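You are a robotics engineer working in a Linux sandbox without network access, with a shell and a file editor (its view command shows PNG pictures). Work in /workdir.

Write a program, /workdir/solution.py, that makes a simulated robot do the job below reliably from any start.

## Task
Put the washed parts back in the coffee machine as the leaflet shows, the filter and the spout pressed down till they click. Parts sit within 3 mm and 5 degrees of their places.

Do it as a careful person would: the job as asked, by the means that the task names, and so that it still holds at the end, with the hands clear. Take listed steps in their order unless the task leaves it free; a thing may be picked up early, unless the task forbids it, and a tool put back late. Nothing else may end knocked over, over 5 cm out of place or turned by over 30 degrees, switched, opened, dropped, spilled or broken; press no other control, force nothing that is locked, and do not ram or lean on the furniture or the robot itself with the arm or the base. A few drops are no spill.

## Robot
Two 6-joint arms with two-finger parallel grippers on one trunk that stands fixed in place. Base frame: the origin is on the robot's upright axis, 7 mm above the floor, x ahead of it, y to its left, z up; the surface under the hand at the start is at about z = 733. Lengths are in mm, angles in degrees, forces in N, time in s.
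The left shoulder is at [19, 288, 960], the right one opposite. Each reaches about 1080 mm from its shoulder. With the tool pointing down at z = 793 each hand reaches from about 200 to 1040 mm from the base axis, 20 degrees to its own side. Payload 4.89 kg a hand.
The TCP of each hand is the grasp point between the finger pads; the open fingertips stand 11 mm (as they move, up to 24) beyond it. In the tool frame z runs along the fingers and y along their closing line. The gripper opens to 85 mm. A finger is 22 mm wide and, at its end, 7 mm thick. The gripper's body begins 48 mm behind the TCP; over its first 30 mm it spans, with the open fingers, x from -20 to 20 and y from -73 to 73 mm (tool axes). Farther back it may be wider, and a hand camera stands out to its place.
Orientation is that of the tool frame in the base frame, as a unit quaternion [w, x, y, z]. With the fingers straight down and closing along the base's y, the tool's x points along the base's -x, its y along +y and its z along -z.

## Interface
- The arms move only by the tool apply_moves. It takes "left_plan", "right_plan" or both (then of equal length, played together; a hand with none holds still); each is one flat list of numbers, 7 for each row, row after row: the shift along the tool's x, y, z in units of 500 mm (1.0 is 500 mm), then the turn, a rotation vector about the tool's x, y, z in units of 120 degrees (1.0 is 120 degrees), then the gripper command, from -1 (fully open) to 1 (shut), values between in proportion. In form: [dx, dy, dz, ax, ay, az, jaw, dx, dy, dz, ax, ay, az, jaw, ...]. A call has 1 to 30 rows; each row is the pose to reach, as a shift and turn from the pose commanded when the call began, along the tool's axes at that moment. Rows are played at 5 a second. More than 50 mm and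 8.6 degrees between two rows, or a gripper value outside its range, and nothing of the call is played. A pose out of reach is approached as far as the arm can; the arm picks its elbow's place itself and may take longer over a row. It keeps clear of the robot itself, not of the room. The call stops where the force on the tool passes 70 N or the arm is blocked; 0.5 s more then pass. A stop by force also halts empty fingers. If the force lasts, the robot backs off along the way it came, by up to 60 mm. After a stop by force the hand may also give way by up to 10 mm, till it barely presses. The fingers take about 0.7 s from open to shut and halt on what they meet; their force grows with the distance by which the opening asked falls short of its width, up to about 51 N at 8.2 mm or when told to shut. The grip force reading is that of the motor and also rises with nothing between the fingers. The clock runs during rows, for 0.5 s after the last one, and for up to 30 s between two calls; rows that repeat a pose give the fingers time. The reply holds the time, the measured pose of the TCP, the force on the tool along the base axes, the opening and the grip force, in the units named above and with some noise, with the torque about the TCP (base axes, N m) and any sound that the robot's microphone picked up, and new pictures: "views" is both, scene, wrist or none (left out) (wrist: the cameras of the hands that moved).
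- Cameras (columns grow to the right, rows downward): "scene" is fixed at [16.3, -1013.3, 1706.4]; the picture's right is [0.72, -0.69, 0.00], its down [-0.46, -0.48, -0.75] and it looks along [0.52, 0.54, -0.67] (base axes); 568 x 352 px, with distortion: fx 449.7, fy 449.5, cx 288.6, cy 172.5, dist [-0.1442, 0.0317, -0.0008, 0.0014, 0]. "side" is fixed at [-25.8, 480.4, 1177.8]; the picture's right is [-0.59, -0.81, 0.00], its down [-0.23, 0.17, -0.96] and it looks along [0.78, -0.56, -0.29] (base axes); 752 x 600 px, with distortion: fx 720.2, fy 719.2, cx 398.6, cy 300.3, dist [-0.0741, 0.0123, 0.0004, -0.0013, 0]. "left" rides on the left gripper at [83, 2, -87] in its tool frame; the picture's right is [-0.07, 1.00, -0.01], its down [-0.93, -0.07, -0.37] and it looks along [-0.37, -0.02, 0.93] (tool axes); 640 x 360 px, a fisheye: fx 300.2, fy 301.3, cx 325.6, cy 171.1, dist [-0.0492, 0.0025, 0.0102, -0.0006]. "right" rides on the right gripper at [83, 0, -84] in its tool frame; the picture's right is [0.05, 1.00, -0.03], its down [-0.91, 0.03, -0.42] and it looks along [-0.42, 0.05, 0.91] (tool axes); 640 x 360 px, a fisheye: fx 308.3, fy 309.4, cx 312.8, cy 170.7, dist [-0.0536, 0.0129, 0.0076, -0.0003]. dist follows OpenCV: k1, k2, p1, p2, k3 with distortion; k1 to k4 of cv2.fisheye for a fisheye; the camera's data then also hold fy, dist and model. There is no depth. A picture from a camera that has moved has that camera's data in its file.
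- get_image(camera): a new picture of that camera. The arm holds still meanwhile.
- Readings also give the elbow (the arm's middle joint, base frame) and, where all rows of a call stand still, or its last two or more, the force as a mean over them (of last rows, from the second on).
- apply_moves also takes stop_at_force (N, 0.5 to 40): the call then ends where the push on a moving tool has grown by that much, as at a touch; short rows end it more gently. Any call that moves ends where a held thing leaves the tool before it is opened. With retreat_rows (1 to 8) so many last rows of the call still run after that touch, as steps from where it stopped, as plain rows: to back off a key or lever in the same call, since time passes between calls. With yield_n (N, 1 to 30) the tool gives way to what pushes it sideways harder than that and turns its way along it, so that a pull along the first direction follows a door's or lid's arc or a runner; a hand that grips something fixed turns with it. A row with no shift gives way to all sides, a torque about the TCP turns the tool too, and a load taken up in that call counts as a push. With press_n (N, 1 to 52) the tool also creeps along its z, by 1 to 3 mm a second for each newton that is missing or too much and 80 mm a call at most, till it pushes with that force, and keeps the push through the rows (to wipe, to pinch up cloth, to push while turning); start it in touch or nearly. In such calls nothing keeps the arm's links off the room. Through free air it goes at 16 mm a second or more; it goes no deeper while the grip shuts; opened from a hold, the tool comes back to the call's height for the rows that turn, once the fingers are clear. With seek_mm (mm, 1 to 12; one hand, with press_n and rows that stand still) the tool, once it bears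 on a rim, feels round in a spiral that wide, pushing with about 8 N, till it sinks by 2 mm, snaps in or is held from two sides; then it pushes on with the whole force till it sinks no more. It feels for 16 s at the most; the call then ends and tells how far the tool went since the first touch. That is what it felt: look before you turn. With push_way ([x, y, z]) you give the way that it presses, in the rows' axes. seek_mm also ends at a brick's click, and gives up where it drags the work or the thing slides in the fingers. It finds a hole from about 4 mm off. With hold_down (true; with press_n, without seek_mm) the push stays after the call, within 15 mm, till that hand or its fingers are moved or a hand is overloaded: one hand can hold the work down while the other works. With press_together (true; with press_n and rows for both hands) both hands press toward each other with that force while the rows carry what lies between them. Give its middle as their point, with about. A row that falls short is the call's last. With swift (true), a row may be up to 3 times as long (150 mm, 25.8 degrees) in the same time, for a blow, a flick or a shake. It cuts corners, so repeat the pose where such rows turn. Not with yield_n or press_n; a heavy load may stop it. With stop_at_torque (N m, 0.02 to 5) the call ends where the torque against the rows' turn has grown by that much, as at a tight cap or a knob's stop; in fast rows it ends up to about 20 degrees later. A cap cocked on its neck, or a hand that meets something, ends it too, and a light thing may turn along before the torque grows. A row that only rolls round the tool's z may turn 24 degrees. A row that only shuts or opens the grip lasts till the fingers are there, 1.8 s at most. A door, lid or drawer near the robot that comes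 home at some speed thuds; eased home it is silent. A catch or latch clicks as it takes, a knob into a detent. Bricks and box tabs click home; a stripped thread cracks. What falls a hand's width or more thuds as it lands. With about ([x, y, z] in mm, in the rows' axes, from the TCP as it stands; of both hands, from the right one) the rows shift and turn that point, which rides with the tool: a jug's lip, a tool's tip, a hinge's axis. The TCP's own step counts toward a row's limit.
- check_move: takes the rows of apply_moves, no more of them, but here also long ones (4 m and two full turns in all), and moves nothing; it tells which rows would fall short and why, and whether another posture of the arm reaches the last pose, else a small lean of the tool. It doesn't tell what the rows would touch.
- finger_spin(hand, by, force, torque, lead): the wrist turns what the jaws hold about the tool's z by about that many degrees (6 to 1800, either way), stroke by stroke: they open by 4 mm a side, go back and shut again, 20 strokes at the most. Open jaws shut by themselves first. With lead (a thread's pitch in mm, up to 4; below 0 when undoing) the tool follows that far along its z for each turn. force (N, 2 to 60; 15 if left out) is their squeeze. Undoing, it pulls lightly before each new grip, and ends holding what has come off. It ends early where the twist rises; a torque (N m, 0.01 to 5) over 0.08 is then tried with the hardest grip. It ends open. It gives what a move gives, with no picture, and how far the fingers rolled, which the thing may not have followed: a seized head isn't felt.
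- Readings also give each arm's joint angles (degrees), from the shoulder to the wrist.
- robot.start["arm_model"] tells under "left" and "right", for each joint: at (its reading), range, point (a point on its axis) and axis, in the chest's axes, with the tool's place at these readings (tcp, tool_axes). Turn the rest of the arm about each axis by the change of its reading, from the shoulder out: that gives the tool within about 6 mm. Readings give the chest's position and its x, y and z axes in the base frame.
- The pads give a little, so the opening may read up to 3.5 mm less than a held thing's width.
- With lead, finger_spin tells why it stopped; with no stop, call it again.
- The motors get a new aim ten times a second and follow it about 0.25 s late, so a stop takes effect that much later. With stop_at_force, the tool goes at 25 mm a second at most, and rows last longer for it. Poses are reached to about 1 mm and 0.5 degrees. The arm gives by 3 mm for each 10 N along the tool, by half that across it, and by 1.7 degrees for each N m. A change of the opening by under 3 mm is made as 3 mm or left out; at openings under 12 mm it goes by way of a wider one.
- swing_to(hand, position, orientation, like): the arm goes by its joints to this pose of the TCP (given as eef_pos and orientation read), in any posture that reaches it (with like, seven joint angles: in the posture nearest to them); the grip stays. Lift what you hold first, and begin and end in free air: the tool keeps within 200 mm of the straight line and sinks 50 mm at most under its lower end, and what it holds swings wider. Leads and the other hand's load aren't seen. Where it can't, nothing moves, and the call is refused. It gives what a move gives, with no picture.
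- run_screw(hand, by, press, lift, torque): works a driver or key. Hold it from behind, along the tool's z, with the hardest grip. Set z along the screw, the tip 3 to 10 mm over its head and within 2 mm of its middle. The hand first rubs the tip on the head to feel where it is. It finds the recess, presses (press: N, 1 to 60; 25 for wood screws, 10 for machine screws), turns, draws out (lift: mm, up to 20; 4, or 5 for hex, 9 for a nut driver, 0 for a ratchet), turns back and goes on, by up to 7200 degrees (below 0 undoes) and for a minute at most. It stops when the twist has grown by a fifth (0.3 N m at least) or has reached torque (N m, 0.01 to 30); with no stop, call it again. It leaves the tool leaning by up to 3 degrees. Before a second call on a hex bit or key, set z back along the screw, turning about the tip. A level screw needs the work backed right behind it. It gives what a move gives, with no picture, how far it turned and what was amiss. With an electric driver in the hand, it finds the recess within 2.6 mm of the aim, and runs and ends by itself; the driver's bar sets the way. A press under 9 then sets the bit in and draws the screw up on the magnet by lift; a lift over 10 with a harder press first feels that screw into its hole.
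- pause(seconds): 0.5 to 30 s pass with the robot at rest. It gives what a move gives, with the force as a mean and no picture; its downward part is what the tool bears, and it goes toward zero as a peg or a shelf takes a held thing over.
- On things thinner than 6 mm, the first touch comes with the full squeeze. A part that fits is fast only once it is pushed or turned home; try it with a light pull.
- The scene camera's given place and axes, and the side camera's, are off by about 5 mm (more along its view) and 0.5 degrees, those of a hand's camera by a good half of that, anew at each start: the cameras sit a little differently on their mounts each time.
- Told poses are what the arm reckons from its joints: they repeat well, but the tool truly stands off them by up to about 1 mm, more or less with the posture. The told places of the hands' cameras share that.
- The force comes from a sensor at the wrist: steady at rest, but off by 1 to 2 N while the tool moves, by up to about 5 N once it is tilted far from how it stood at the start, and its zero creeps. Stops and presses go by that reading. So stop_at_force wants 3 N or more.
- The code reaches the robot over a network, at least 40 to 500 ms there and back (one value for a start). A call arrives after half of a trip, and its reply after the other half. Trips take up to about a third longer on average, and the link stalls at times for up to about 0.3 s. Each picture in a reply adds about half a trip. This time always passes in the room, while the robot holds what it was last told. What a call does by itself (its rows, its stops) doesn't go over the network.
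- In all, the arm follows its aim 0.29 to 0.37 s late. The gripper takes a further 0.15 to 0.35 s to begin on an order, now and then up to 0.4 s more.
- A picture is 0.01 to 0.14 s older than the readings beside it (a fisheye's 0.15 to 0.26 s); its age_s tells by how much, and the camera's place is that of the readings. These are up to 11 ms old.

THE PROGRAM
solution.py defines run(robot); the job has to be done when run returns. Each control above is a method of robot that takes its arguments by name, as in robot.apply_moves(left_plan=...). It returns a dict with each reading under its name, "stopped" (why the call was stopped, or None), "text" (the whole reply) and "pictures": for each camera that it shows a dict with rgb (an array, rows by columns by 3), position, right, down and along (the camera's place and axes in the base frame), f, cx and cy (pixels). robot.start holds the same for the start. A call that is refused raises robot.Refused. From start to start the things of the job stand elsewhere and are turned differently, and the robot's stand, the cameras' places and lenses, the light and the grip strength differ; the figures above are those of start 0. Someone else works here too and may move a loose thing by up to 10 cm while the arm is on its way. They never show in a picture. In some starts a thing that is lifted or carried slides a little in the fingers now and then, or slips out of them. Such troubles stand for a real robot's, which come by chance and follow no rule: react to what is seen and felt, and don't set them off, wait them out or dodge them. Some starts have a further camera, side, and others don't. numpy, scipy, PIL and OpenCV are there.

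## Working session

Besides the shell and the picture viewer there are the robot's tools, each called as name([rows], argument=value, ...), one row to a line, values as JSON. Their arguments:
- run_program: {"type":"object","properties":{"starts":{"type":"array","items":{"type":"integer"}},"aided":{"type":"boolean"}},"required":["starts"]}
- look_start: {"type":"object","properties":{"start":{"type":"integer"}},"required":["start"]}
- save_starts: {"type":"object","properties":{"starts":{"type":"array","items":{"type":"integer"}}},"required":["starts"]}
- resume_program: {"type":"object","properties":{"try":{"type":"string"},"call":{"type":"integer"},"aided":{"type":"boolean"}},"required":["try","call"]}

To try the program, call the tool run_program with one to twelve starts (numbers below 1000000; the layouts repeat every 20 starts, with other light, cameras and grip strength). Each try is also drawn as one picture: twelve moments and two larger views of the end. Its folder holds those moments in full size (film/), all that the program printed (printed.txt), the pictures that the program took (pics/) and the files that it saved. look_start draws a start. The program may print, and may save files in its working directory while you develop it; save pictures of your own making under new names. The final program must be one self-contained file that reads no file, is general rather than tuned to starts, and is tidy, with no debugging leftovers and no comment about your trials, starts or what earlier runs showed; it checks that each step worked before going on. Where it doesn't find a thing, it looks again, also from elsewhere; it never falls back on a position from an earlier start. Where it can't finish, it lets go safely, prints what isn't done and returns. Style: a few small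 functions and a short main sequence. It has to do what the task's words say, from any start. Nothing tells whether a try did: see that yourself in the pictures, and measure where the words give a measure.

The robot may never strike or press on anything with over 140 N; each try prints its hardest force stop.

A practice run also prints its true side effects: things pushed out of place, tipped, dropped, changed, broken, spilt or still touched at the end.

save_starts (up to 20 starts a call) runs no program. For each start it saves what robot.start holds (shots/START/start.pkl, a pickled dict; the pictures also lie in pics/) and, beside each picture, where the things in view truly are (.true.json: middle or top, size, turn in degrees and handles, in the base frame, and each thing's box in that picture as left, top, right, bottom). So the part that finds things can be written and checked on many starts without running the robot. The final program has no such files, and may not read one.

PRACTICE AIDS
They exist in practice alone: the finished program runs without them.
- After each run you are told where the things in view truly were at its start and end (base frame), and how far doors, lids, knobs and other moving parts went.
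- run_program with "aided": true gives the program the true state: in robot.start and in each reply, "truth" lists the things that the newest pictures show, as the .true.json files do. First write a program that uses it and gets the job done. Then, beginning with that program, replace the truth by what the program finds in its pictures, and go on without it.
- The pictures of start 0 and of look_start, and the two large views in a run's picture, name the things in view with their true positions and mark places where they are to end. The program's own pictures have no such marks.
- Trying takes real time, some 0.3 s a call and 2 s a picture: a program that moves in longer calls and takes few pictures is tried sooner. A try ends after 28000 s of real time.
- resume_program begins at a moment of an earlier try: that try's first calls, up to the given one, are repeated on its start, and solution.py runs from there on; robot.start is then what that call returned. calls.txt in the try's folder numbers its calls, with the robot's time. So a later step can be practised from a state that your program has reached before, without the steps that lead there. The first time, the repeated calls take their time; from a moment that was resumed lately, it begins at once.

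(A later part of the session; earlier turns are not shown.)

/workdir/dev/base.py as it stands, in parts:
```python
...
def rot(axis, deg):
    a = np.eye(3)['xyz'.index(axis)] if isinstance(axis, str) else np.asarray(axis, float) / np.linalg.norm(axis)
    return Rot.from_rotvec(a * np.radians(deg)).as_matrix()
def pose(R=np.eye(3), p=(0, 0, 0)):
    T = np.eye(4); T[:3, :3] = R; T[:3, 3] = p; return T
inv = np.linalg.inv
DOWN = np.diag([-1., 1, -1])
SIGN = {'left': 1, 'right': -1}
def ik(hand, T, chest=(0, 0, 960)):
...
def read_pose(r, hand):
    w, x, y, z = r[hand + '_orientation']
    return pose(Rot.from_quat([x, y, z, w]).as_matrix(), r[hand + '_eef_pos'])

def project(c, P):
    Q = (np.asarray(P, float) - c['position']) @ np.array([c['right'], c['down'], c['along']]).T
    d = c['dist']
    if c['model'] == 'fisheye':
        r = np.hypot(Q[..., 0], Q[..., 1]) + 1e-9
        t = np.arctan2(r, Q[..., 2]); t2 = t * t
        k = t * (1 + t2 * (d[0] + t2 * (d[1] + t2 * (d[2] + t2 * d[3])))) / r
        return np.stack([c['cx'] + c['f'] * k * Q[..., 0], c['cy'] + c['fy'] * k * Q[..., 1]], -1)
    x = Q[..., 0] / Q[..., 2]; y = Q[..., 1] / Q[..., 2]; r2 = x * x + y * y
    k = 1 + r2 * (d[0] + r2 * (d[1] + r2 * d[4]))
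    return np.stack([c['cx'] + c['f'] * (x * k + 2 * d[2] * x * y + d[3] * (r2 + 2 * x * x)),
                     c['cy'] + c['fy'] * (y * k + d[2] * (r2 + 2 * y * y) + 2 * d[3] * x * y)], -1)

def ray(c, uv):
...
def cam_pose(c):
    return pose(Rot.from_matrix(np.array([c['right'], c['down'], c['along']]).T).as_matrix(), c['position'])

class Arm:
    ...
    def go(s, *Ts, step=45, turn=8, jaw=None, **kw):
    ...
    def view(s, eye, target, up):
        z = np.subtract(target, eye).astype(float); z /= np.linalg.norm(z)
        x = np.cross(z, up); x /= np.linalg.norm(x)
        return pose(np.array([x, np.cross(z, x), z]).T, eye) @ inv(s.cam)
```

View /workdir/pics/leaf1.png

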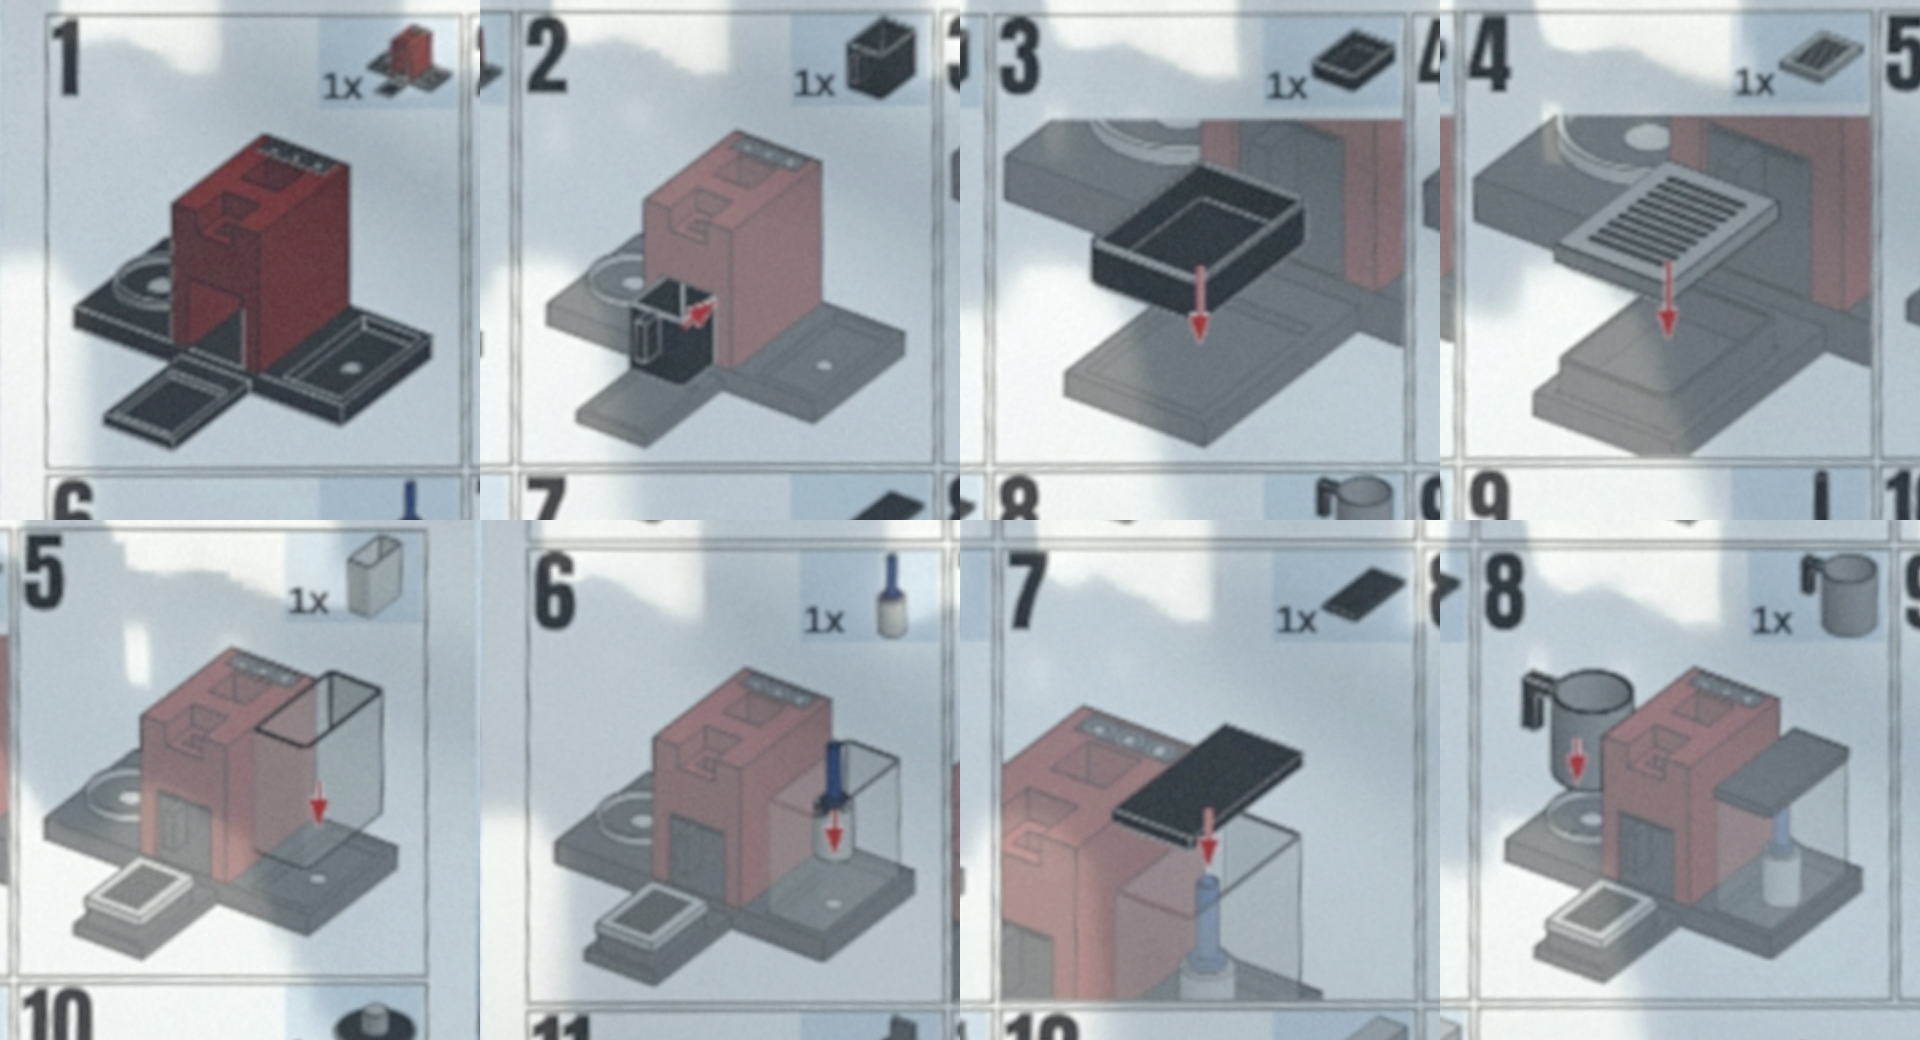

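View /workdir/pics/leaf2.png

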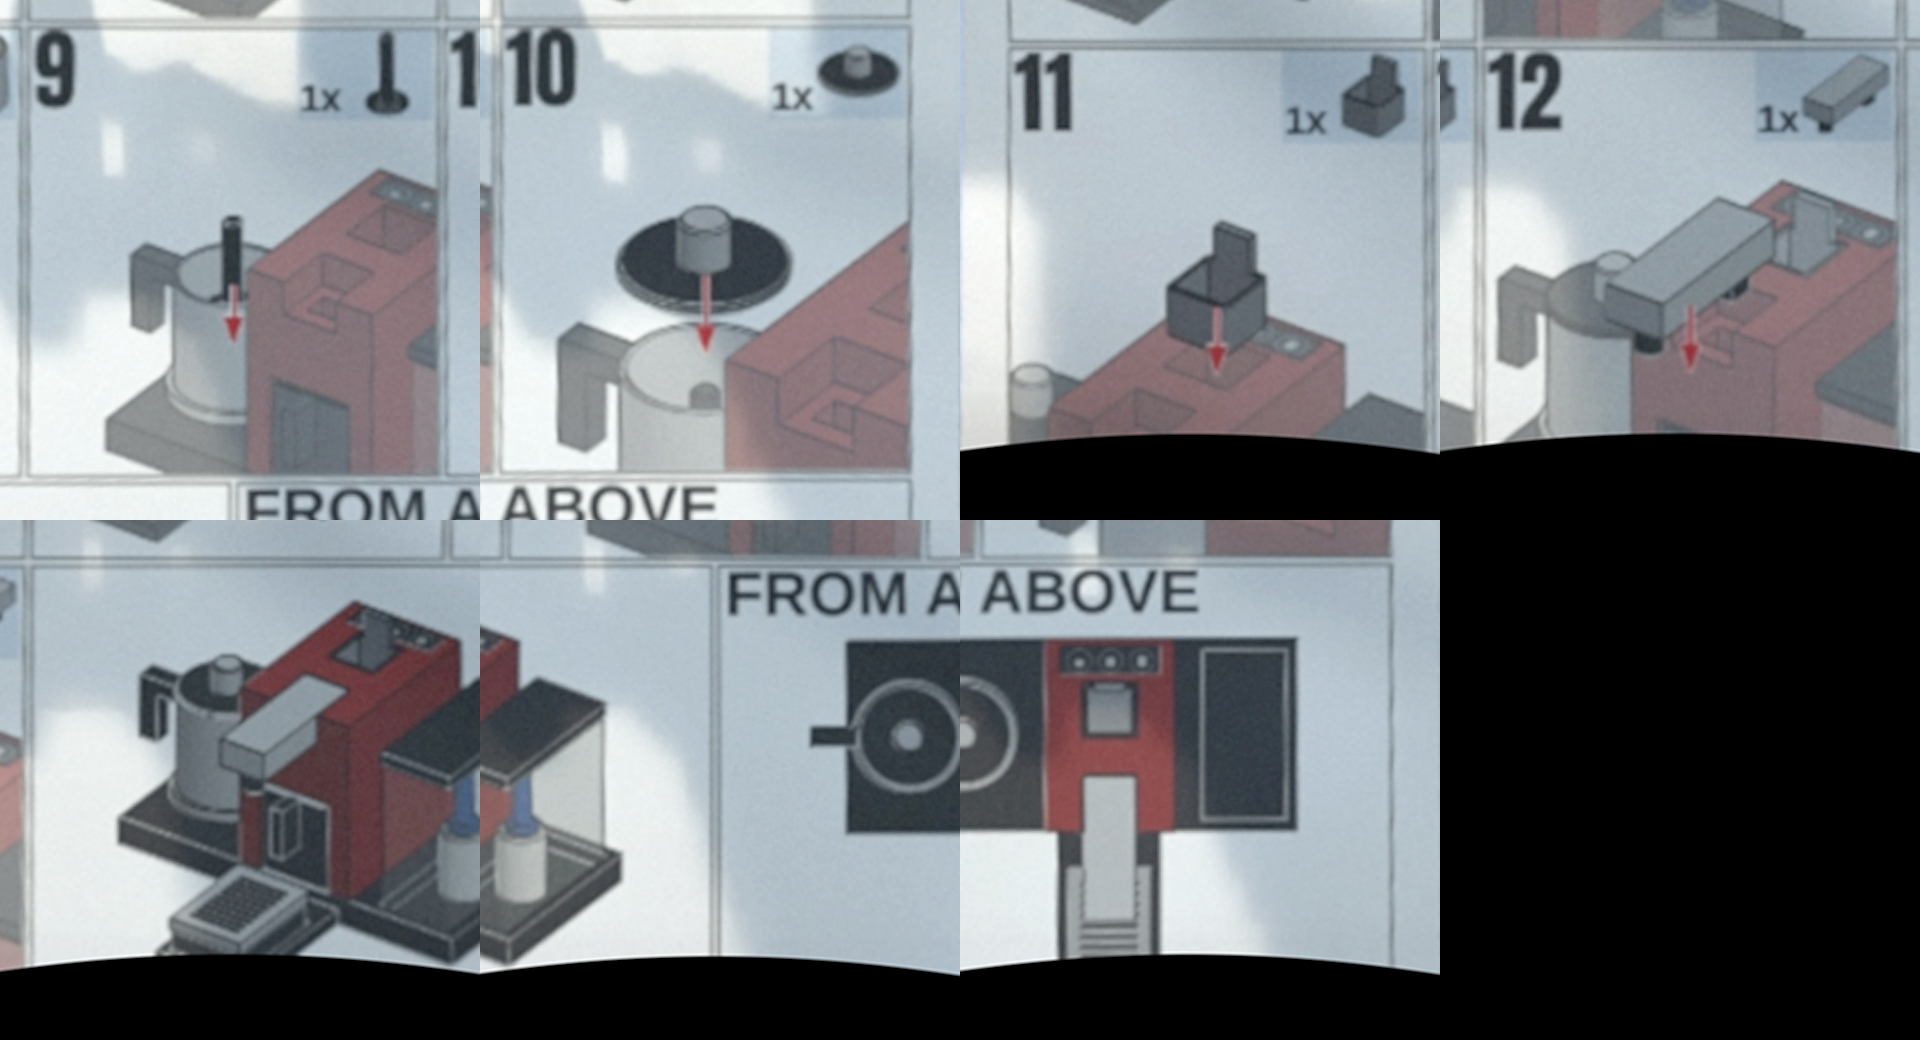

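```bash
cd /workdir/dev
cat >> base.py <<'E'

def fk(hand, q, chest=(0, 0, 960)):
    M = np.diag([1., SIGN[hand], 1])
    R = rot('z', -q[0]) @ rot('y', q[1]); p = np.array([60, 420., 0]) + R[:, 2] * 425
    R = R @ rot('y', q[3]); p = p + R[:, 2] * 392
    R = R @ rot('y', -q[4]); p = p + R @ [100, -134, 0]
    R = R @ rot('x', q[5] - 90) @ rot('z', q[6]); p = p - 242 * R[:, 2]
    return pose(M @ R @ M @ DOWN, M @ p + chest)
def okq(q):
    return q is not None and q[3] > 12 and abs(q[6]) < 172 and 15 < q[5] < 165 and -60 < q[4] < 270
def jgo(a, T, **kw):
    q0, q1 = ik(a.hand, a.T), ik(a.hand, T)
    n = int(np.ceil(np.abs(q1 - q0).max() / 6)) + 1
    return a.go(*[fk(a.hand, q0 + (q1 - q0) * i / n) for i in range(1, n + 1)], T, **kw)
def up(T, dz):
    return pose(T[:3, :3], T[:3, 3] + [0, 0, dz])
def truth(s):
    import json, glob
    return {t['name']: t for f in glob.glob(f'/workdir/shots/{s}/pics/*.true.json') for t in json.load(open(f))['things']}
def sph(az, el):
    return rot('z', az) @ rot('y', -el)[:, 0]
def best_view(a, eye, tgt, check=lambda T: True):
    V = a.view(eye, tgt, [.3, .1, .9]) @ a.cam
    c = []
    for roll in range(0, 360, 10):
        T = V @ pose(rot('z', roll)) @ pose(rot('x', -8)) @ inv(a.cam); q = ik(a.hand, T)
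        if okq(q) and check(T): c.append((-T[2, 3] - .5 * (T[2, 3] - 150 * T[2, 2]) + .1 * abs(q[6]), roll, T))
    return min(c)[2] if c else None
E
cat > e2.py <<'E'
GP = np.array([[x, y, z] for x in (-20, 0, 20) for y in (-73, -45, 0, 45, 73) for z in (-40, -80)] + [[x, y, 12] for x in (-11, 11) for y in (-50, 50)]
   + [[x, y, z] for x in (60, 105) for y in (-22, 22) for z in (-78, -120)] + [[45 * np.cos(t), 45 * np.sin(t), z] for t in range(6) for z in (-120, -180, -240, -290)])
def run(robot):
    th = truth(0); th['m'] = dict(centre=[821, -105, 814], size=[277, 248, 162], yaw=-99)
    th['l'] = dict(centre=[1069, -422, 866], size=[420, 193, 265], yaw=-85)
    th['water filter']['size'] = [110, 110, 34]
    M = pose(rot('z', -99), [821, -105, 733])
    th['m'] = dict(centre=(M @ [15, 60, 81, 1])[:3], size=[95, 135, 162], yaw=-99)
    def free(T):
        P = GP @ T[:3, :3].T + T[:3, 3]
        if P[:, 2].min() < 770: return False
        return all((np.abs((P - t['centre']) @ rot('z', t['yaw'])) - np.array(t['size']) / 2).max(1).min() > 18 for t in th.values())
    pics = []
    for hand, views in (('right', [((15, 60, 150), -90, 85, 150), ((15, 20, 145), -90, 60, 140), ((15, 75, 150), -60, 60, 150), ((15, 20, 145), -90, 88, 135), ((100, 60, 20), -45, 70, 170), ((100, 60, 20), -70, 45, 170), ((60, 30, 60), -50, 40, 280),
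                                   ((15, -60, 10), -90, 80, 170), ((15, -50, 20), -45, 45, 170), ((15, -5, 60), -90, 20, 190), ((15, -5, 50), -70, 30, 170), ((0, 0, 50), -90, 70, 330), ((-80, 60, 20), -110, 70, 190)]),
                        ('left', [((-80, 60, 20), -130, 55, 170), ((-80, 60, 20), -150, 45, 170), ((15, -50, 20), -135, 45, 190), ((15, 20, 145), -130, 45, 150), ((0, 0, 50), -135, 50, 320)])):
        a = Arm(robot, hand); H = a.T
        for t, az, el, d in views:
            tg = (M @ [*t, 1])[:3]
            T = best_view(a, tg + M[:3, :3] @ sph(az, el) * d, tg, free)
            if T is None: print('none', t, az, el); continue
            back = pose(T[:3, :3], [T[0, 3] - 100, T[1, 3], max(T[2, 3], 980)]); mid = pose(T[:3, :3], [T[0, 3] - 30, T[1, 3], max(T[2, 3], 940)])
            if not okq(ik(hand, back)): print('noback', t); continue
            jgo(a, back); r = a.go(mid, T, T, T, views='wrist'); a.go(mid, back)
            pics.append(dict(r['pictures'][hand], hand=hand, tool=read_pose(r, hand)))
            print(t, (read_pose(r, hand) - T)[:3, 3].round(1))
        jgo(a, H)
    pickle.dump(pics, open('pics.pkl', 'wb'))
E
cat base.py e2.py > ../solution.py
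```

```text
(no output)
```

run_program(starts=[0], aided=true)

```text
start 0: the program ran to its end; ended at 139 s after 57 calls; force stops 0; side effects: none; picture: runs/005_start0/film.png
truly, at the start (base frame, mm): capsule bin middle [942.0, 127.0, 767.0], turned -46.0 degrees; drip tray middle [763.0, 252.0, 744.0], turned -70.0 degrees; cup grid middle [817.0, -532.0, 741.0], turned 84.0 degrees; water tank middle [828.0, -393.0, 796.0], turned -56.0 degrees; tank lid middle [657.0, -397.0, 741.0], turned 66.0 degrees; milk frother jug middle [684.0, 35.0, 773.0], turned -7.0 degrees; frother whisk middle [612.0, -113.0, 766.0], turned -9.0 degrees; frother lid middle [704.0, -281.0, 748.0], turned 121.0 degrees; capsule holder middle [824.0, 107.0, 759.0], turned 56.0 degrees; water filter middle [631.0, -544.0, 750.0], turned 121.0 degrees; coffee spout middle [727.0, 128.0, 754.0], turned 82.0 degrees
truly, at the end (base frame, mm): capsule bin middle [942.0, 127.0, 767.0], turned -46.0 degrees; drip tray middle [763.0, 252.0, 744.0], turned -70.0 degrees; cup grid middle [817.0, -532.0, 741.0], turned 84.0 degrees; water tank middle [828.0, -393.0, 796.0], turned -56.0 degrees; tank lid middle [657.0, -397.0, 741.0], turned 66.0 degrees; milk frother jug middle [684.0, 35.0, 773.0], turned -7.0 degrees; frother whisk middle [612.0, -113.0, 766.0], turned -9.0 degrees; frother lid middle [704.0, -281.0, 748.0], turned 121.0 degrees; capsule holder middle [824.0, 107.0, 759.0], turned 56.0 degrees; water filter middle [631.0, -544.0, 750.0], turned 121.0 degrees; coffee spout middle [727.0, 128.0, 754.0], turned 82.0 degrees
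(15, 60, 150) [-0.5  0.4 -0.5]
(15, 20, 145) [-0.7  0.1  0. ]
(15, 75, 150) [-0.3 -0.1  0.3]
(15, 20, 145) [-0.2  0.2  0.2]
(100, 60, 20) [-0.5  0.6 -0.4]
(100, 60, 20) [-0.1  0.1 -0.2]
(60, 30, 60) [-0.4  0.   0.1]
(15, -60, 10) [-0.4  0.4 -0.4]
(15, -50, 20) [-0.  -0.  -0.2]
(15, -5, 60) [-0.1  0.1 -0.2]
(15, -5, 50) [-0.1 -0.2 -0. ]
(0, 0, 50) [-0.1 -0.3 -0.3]
(-80, 60, 20) [  0.7 -14.4   5. ]
(-80, 60, 20) [ 0.1  0.1 -0.1]
(-80, 60, 20) [ 0.1  0.2 -0.4]
(15, -50, 20) [-0.3  0.4 -0.3]
(15, 20, 145) [-0.2  0.3 -0. ]
(0, 0, 50) [ 0.4  0.2 -0.1]
```

```bash
cd /workdir/dev && cat > viz.py <<'E'
from base import *
def gam(im,g=.5): return (255*(im/255.)**g).astype(np.uint8)
def sheet(ims,cols,fn):
    ims=list(ims)
    while len(ims)%cols: ims.append(ims[0]*0)
    cv2.imwrite('/workdir/pics/'+fn,np.vstack([np.hstack(ims[i:i+cols]) for i in range(0,len(ims),cols)])[...,::-1])
def tri(obs):
    A=np.zeros((3,3));b=np.zeros(3)
    for c,uv in obs:
        v=ray(c,uv);M=np.eye(3)-np.outer(v,v);A+=M;b+=M@c['position']
    return np.linalg.solve(A,b)
def lab(im,t):
    im=np.ascontiguousarray(im); cv2.putText(im,str(t),(4,16),0,.55,(255,255,0),1); return im
E
python3 -c "
from viz import *
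p=pickle.load(open('../runs/005_start0/pics.pkl','rb'))
sheet([lab(gam(c['rgb']),i) for i,c in enumerate(p)],3,'a.png')"
```

```text
(no output)
```

View /workdir/pics/a.png

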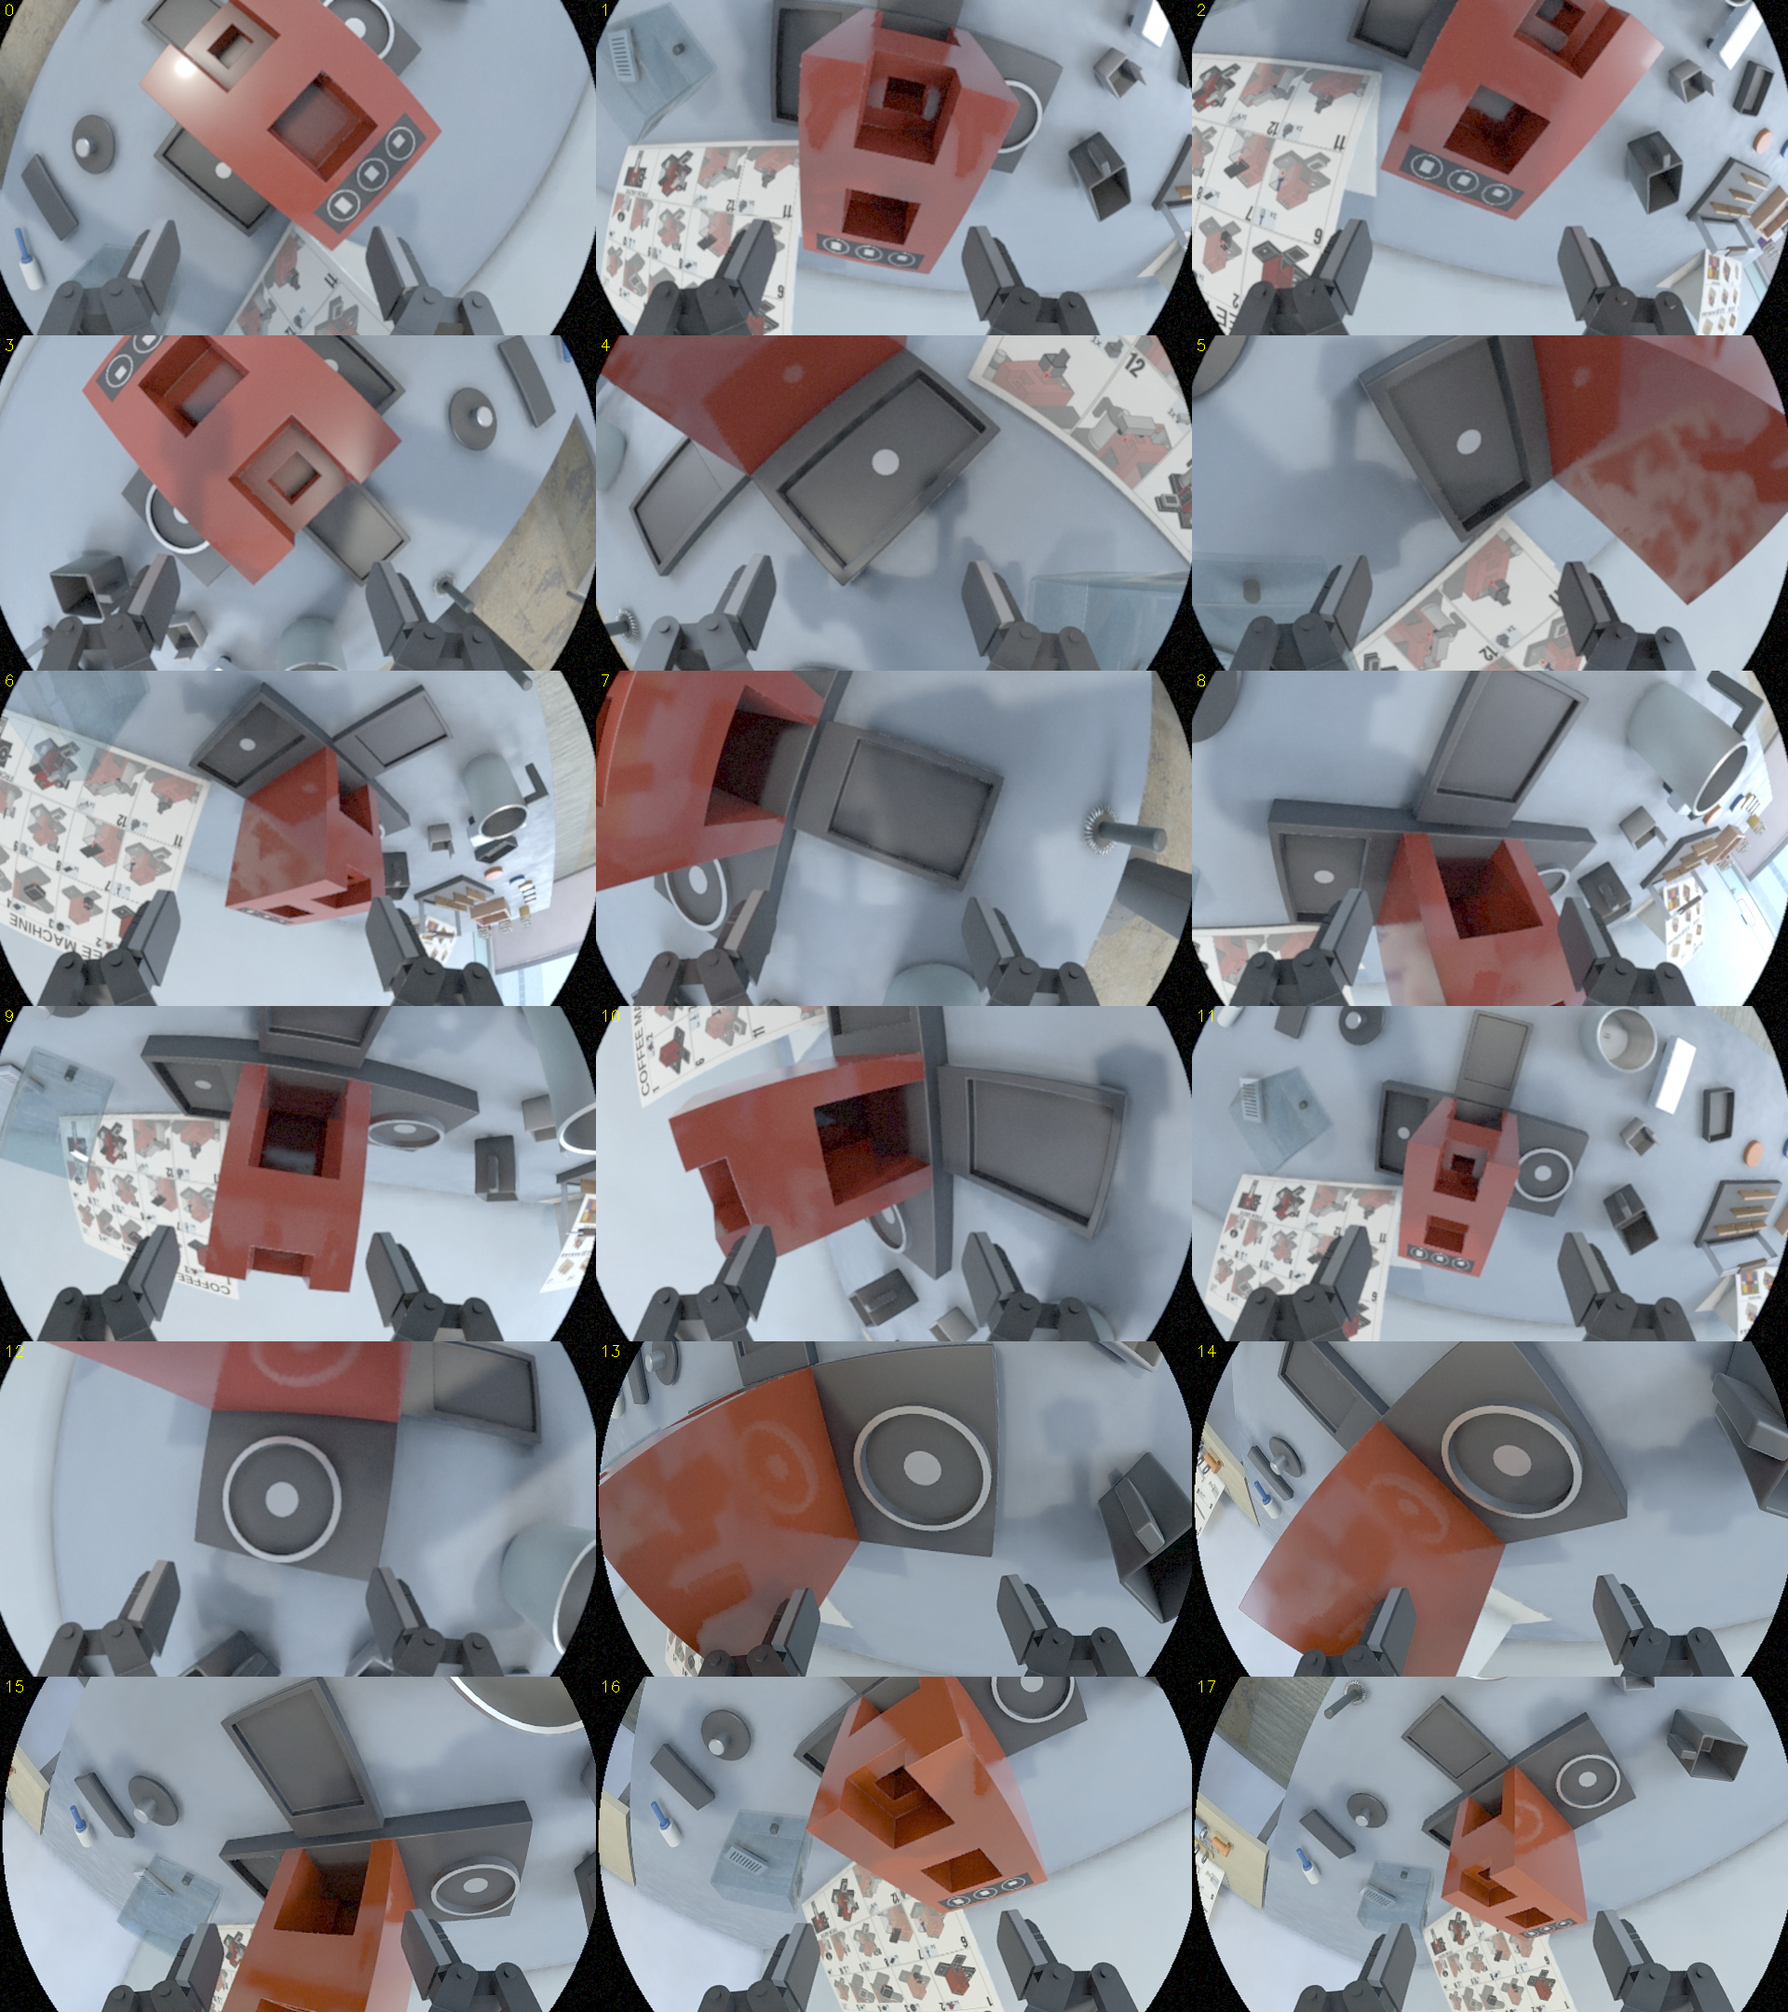

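```bash
cd /workdir/dev && cat > geo.py <<'E'
from viz import *
def span(v): return (-v, v) if np.isscalar(v) else v
def box(x, y, z, tone=1):
    b = np.array([span(x), span(y), span(z)], float); return (0, b.mean(1), (b[:, 1] - b[:, 0]) / 2, tone)
def cyl(r, z, tone=1, at=(0, 0)):
    return (1, np.array([*at, np.mean(z)], float), np.array([r, r, (z[1] - z[0]) / 2], float), tone)
def app(T, P): return P @ T[:3, :3].T + T[:3, 3]
class Shape:
    def __init__(s, *pr, step=3):
        s.rnd, s.c, s.h, s.tone = map(np.array, zip(*pr)); s.step = step
        K, U, D = [], [], []
        for k, (rnd, c, h, _) in enumerate(pr):
            if rnd:
                t = np.linspace(0, 2 * np.pi, int(2 * np.pi * h[0] / step) + 4, endpoint=False)
                for z in (-1, 1):
                    U.append(np.c_[np.cos(t), np.sin(t), t * 0 + z]); D.append(np.c_[-np.sin(t), np.cos(t), t * 0]); K.append([k] * len(t))
            else:
                for a in range(3):
                    n = int(2 * h[a] / step)
                    if n < 1: continue
                    t = (np.arange(n) + .5) / n * 2 - 1
                    for i in (-1, 1):
                        for j in (-1, 1):
                            U.append(np.roll(np.c_[t, t * 0 + i, t * 0 + j], a, 1)); D.append(np.tile(np.eye(3)[a], (n, 1))); K.append([k] * n)
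        K, U, D = np.concatenate(K), np.vstack(U), np.vstack(D)
        P = s.c[K] + s.h[K] * U
        A = np.where(np.abs(D[:, 2:]) > .5, [1., 0, 0], [0, 0, 1.]); B = np.cross(D, A)
        q = [s.tone_at(P + .05 * (i * A + j * B)) for i, j in ((1, 1), (1, -1), (-1, -1), (-1, 1))]
        keep = ~(((q[0] == q[1]) & (q[2] == q[3])) | ((q[0] == q[3]) & (q[1] == q[2])))
        s.K, s.U, s.D = K[keep], U[keep], D[keep]
    def tone_at(s, P):
        out = np.zeros(P.shape[:-1], int)
        for rnd, c, h, tone in zip(s.rnd, s.c, s.h, s.tone):
            u = np.abs(P - c) / h
            out[((np.hypot(u[..., 0], u[..., 1]) < 1) & (u[..., 2] < 1)) if rnd else u.max(-1) < 1] = tone
        return out
    def cast(s, o, V):
        O = (o - s.c) / s.h; W = V[:, None] / s.h + 1e-12
        a, b = (-1 - O) / W, (1 - O) / W
        lo, hi = np.minimum(a, b), np.maximum(a, b)
        A = (W[..., :2] ** 2).sum(-1); B = (W[..., :2] * O[:, :2]).sum(-1) / A
        root = np.sqrt(np.maximum(B * B - ((O[:, :2] ** 2).sum(-1) - 1) / A, 0))
        t0 = np.where(s.rnd, np.maximum(-B - root, lo[..., 2]), lo.max(-1)); t1 = np.where(s.rnd, np.minimum(-B + root, hi[..., 2]), hi.min(-1))
        t = np.where(s.tone > 0, t0, t1) + 1e-6; tone = np.zeros(t.shape, int)
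        for k in range(len(s.c)): tone[(t > t0[:, k:k + 1]) & (t < t1[:, k:k + 1])] = s.tone[k]
        t[(tone == 0) | (t < 0)] = np.inf
        return t.min(1), tone[np.arange(len(t)), t.argmin(1)]
    def edges(s, o, glass=False):
        K, U, D = [s.K], [s.U], [s.D]
        for k in np.flatnonzero((s.rnd > 0) & (s.tone > 0)):
            d = o - s.c[k]; r = np.hypot(*d[:2]); n = int(2 * s.h[k, 2] / s.step)
            if r > s.h[k, 0] and n:
                for sg in (-1, 1):
                    a = np.arctan2(d[1], d[0]) + sg * np.arccos(s.h[k, 0] / r); t = (np.arange(n) + .5) / n * 2 - 1
                    U.append(np.c_[t * 0 + np.cos(a), t * 0 + np.sin(a), t]); D.append(np.tile([0, 0, 1.], (n, 1))); K.append([k] * n)
        K, U, D = np.concatenate(K), np.vstack(U), np.vstack(D)
        V = s.c[K] + s.h[K] * U - o
        ok = ((1 - s.cast(o, V)[0]) * np.linalg.norm(V, axis=1) < .7) | glass
        return K[ok], U[ok], D[ok]
def twist(x): return pose(Rot.from_rotvec(np.radians(x[3:6])).as_matrix(), x[:3])
def recam(c, x):
    C = cam_pose(c) @ twist(x)
    return dict(c, position=C[:3, 3], right=C[:3, 0], down=C[:3, 1], along=C[:3, 2], f=c['f'] * (1 + x[6] / 100), fy=c['fy'] * (1 + x[6] / 100))
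def fingers(w):
    tip = 11 + np.sqrt(57.5 ** 2 - (37 - (85.4 - w) / 2) ** 2) - 44; h = w / 2
    return Shape(*[box(x, sorted([s * (h + a), s * (h + b)]), (tip + z0, tip + z1)) for s in (-1, 1) for x, a, b, z0, z1 in ((13, -1, 10, -38, 2), (15, -1, 17, -38, -16), (22, -3, 36, -110, -33))], step=50)
def search(c, P, D, R, thr=2.):
    uv = project(c, P); t = project(c, P + D * .1) - uv; t /= np.linalg.norm(t, axis=1, keepdims=True) + 1e-9; n = t[:, ::-1] * [1, -1]
    s = np.arange(-R - 1.5, R + 1.6, .5)
    im = c['rgb'].astype(np.float32)
    pr = sum(cv2.remap(im, *(uv[:, None] + s[:, None] * n[:, None] + k * t[:, None]).astype(np.float32).transpose(2, 0, 1), cv2.INTER_CUBIC) for k in (-2, -1, 0, 1, 2)) / 5
    g = np.linalg.norm(pr[:, 4:] - pr[:, :-4], axis=-1) / 3.46; s = s[2:-2]
    pk = (g[:, 1:-1] >= g[:, 2:]) & (g[:, 1:-1] >= g[:, :-2])
    sc = pk * np.sqrt(g[:, 1:-1]) * np.exp(-.5 * (s[1:-1] / R * 1.3) ** 2); i = sc.argmax(1) + 1; r = np.arange(len(P))
    a, b, d = g[r, i - 1], g[r, i], g[r, i + 1]
    off = s[i] + .25 * (d - a) / (2 * b - a - d + 1e-6)
    H, W = im.shape[:2]
    w = (sc.max(1) > 0) * b ** 2 / (b ** 2 + (2 * thr) ** 2) * (uv > 5).all(1) * (uv < [W - 5, H - 5]).all(1) * (np.hypot(*(uv - [c['cx'], c['cy']]).T) < 295)
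    return uv + np.clip(off, -R, R)[:, None] * n, n, w
def fit_geo(make, prm, free, pics, place, x0, Rs, cal=None, glass=False, fitcal=False, prior=.02):
    """place(c, x) -> object pose"""
    cal = cal or {h: np.zeros(7) for h in SIGN}
    x = np.r_[x0, [prm[k] for k in free], cal['left'], cal['right']].astype(float); n0 = len(x0); n1 = n0 + len(free); xi = x.copy()
    un = lambda x: (dict(prm, **dict(zip(free, x[n0:n1]))), {'left': x[n1:n1 + 7], 'right': x[n1 + 7:]})
    for R in Rs:
        p, cal = un(x); S = Shape(*make(**p), step=2); obs = []
        for c0 in pics:
            c = recam(c0, cal[c0['hand']]); T = place(c0, x[:n0]); K, U, D = S.edges(app(inv(T), c['position']), glass)
            P = app(T, S.c[K] + S.h[K] * U)
            uv, n, w = search(c, P, D @ T[:3, :3].T, R)
            for G, wd in [(c['tool'], c.get('width', 85))] + ([(c['other'], c['owidth'])] if 'other' in c else []):
                Gi = inv(G); w = w * (fingers(wd).cast(app(Gi, c['position']), (P - c['position']) @ G[:3, :3])[0] > 1)
            ok = w > .05; obs.append((c0, K[ok], U[ok], uv[ok], n[ok], w[ok]))
        def res(x):
            p, cal = un(x); _, C, Hh, _ = map(np.array, zip(*make(**p)))
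            return np.concatenate([((project(recam(c, cal[c['hand']]), app(place(c, x[:n0]), C[K] + Hh[K] * U)) - uv) * n).sum(1) for c, K, U, uv, n, w in obs])
        w0 = np.concatenate([o[5] for o in obs]); r = res(x); m = len(x) if fitcal else n1
        J = np.array([(res(x + np.eye(len(x))[i] * .01) - r) / .01 for i in range(m)]).T; d = np.zeros(m)
        for _ in range(6):
            w = w0 / (1 + ((r + J @ d) / (R / 4)) ** 2) ** 2
            d = -np.linalg.solve(J.T @ (J * w[:, None]) + prior * np.eye(m), J.T @ (w * r) + prior * (x - xi)[:m])
        x[:m] += d
    print('median res', np.median(np.abs(r + J @ d)).round(3), 'n', len(r))
    p, cal = un(x)
    return x[:n0], p, cal
def overlay(c, S, T, size=480, glass=False, g=.5, pad=14, draw=True):
    K, U, D = S.edges(app(inv(T), np.array(c['position'])), glass); uv = project(c, app(T, S.c[K] + S.h[K] * U))
    H, W = c['rgb'].shape[:2]; u2 = np.clip(uv, 0, [W, H]); m = (u2.min(0) + u2.max(0)) / 2; k = size / (np.ptp(u2, axis=0).max() + 2 * pad)
    im = cv2.warpAffine(gam(c['rgb'], g), np.c_[np.eye(2) * k, size / 2 - m * k], (size, size), flags=cv2.INTER_CUBIC)
    if draw:
        for p in (uv - m) * k + size / 2: cv2.circle(im, tuple(int(round(v * 16)) for v in np.clip(p, -999, 9999)), 10, (0, 255, 0), -1, cv2.LINE_AA, 4)
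    return im
E
cat > fm.py <<'E'
from geo import *
pics=pickle.load(open('../runs/005_start0/pics.pkl','rb'))
def make(xl,xr,dp,hb,bw,H,fw,fy,fh,tw,ty0,ty1,tz,kx0,kx1,ky0,ky1,kz,bayw,bayd,bayz,nw,nd,nz,sw,sy0,sy1,sz,hw,hy0,hy1,hz,rx,ry,ro,ri,rz,dr,vr,vx,vy,pw,py0,py1):
    return [box((xl,xr),(0,dp),(0,hb),1),box(bw,(0,dp),(hb,H),2),box(fw,(fy,0),(0,fh),1),box(tw,(ty0,ty1),(tz,fh),0),box((kx0,kx1),(ky0,ky1),(kz,hb),0),
      box(bayw,(0,bayd),(hb,bayz),0),box(nw,(0,nd),(nz,H),0),box(sw,(sy0,sy1),(sz,nz),0),box(hw,(hy0,hy1),(hz,H),0),cyl(ro,(hb,rz),3,(rx,ry)),cyl(ri,(hb,rz),0,(rx,ry)),cyl(dr,(hb-1,hb),3,(rx,ry)),cyl(vr,(kz-1,kz),3,(vx,vy)),box(pw,(py0,py1),(H-1,H),1)]
prm=dict(xl=-150,xr=127,dp=130,hb=22,bw=43,H=162,fw=34,fy=-118,fh=10,tw=30,ty0=-110,ty1=-26,tz=4,kx0=61,kx1=121,ky0=5,ky1=125,kz=14,bayw=29,bayd=84,bayz=92,nw=19,nd=39,nz=142,sw=9,sy0=11,sy1=29,sz=125,hw=20,hy0=62,hy1=102,hz=134,rx=-102,ry=65,ro=41,ri=36,rz=28,dr=11,vr=8,vx=91,vy=65,pw=34,py0=108,py1=127)
M=pose(rot('z',-99),[821,-105,733])@pose(p=[11.5,-6,0])
place=lambda c,x: M@twist(np.r_[x[:3],0,0,x[3]])
x,p,cal=fit_geo(make,prm,[],pics,place,np.zeros(4),[12,10,8],fitcal=True,prior=1)
x,p,cal=fit_geo(make,prm,list(prm),pics,place,x,[10,10,8,8,6,5,4,3,3,2,2,2],cal,fitcal=True)
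print(x,{k:round(float(v),1) for k,v in p.items()},cal)
pickle.dump(cal,open('cal0.pkl','wb'))
S=Shape(*make(**p))
sheet([overlay(recam(pics[i],cal[pics[i]['hand']]),S,place(0,x),640)[100:540] for i in (0,1,3,4,7,9,10,13,16)],3,'a.png')
E
time python3 fm.py
```

```text
median res 1.677 n 27413
median res 0.28 n 26350
[-3.95561956 -4.56295196  1.23737171 -0.08047963] {'xl': -145.7, 'xr': 130.6, 'dp': 134.6, 'hb': 20.3, 'bw': 44.9, 'H': 160.8, 'fw': 36.0, 'fy': -113.2, 'fh': 9.8, 'tw': 30.6, 'ty0': -108.5, 'ty1': -24.0, 'tz': 3.5, 'kx0': 64.9, 'kx1': 123.8, 'ky0': 8.0, 'ky1': 127.6, 'kz': 9.0, 'bayw': 28.4, 'bayd': 80.2, 'bayz': 91.9, 'nw': 18.8, 'nd': 40.0, 'nz': 139.4, 'sw': 10.1, 'sy0': 11.5, 'sy1': 28.3, 'sz': 139.1, 'hw': 19.4, 'hy0': 65.5, 'hy1': 104.4, 'hz': 132.1, 'rx': -102.9, 'ry': 68.2, 'ro': 39.6, 'ri': 35.5, 'rz': 28.7, 'dr': 11.1, 'vr': 8.1, 'vx': 94.1, 'vy': 68.0, 'pw': 34.8, 'py0': 110.4, 'py1': 134.8} {'left': array([-3.50731886e-01, -4.57036650e+00,  1.97263942e+00,  1.29397170e-01,
        1.09864216e-01, -2.38629126e-01, -1.50225777e-03]), 'right': array([ 0.10031613,  0.07907175,  3.04453568, -0.42459424,  0.38149755,
       -0.16696593, -0.00453429])}
real	0m11.865s
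user	0m13.747s
sys	0m0.393s
```

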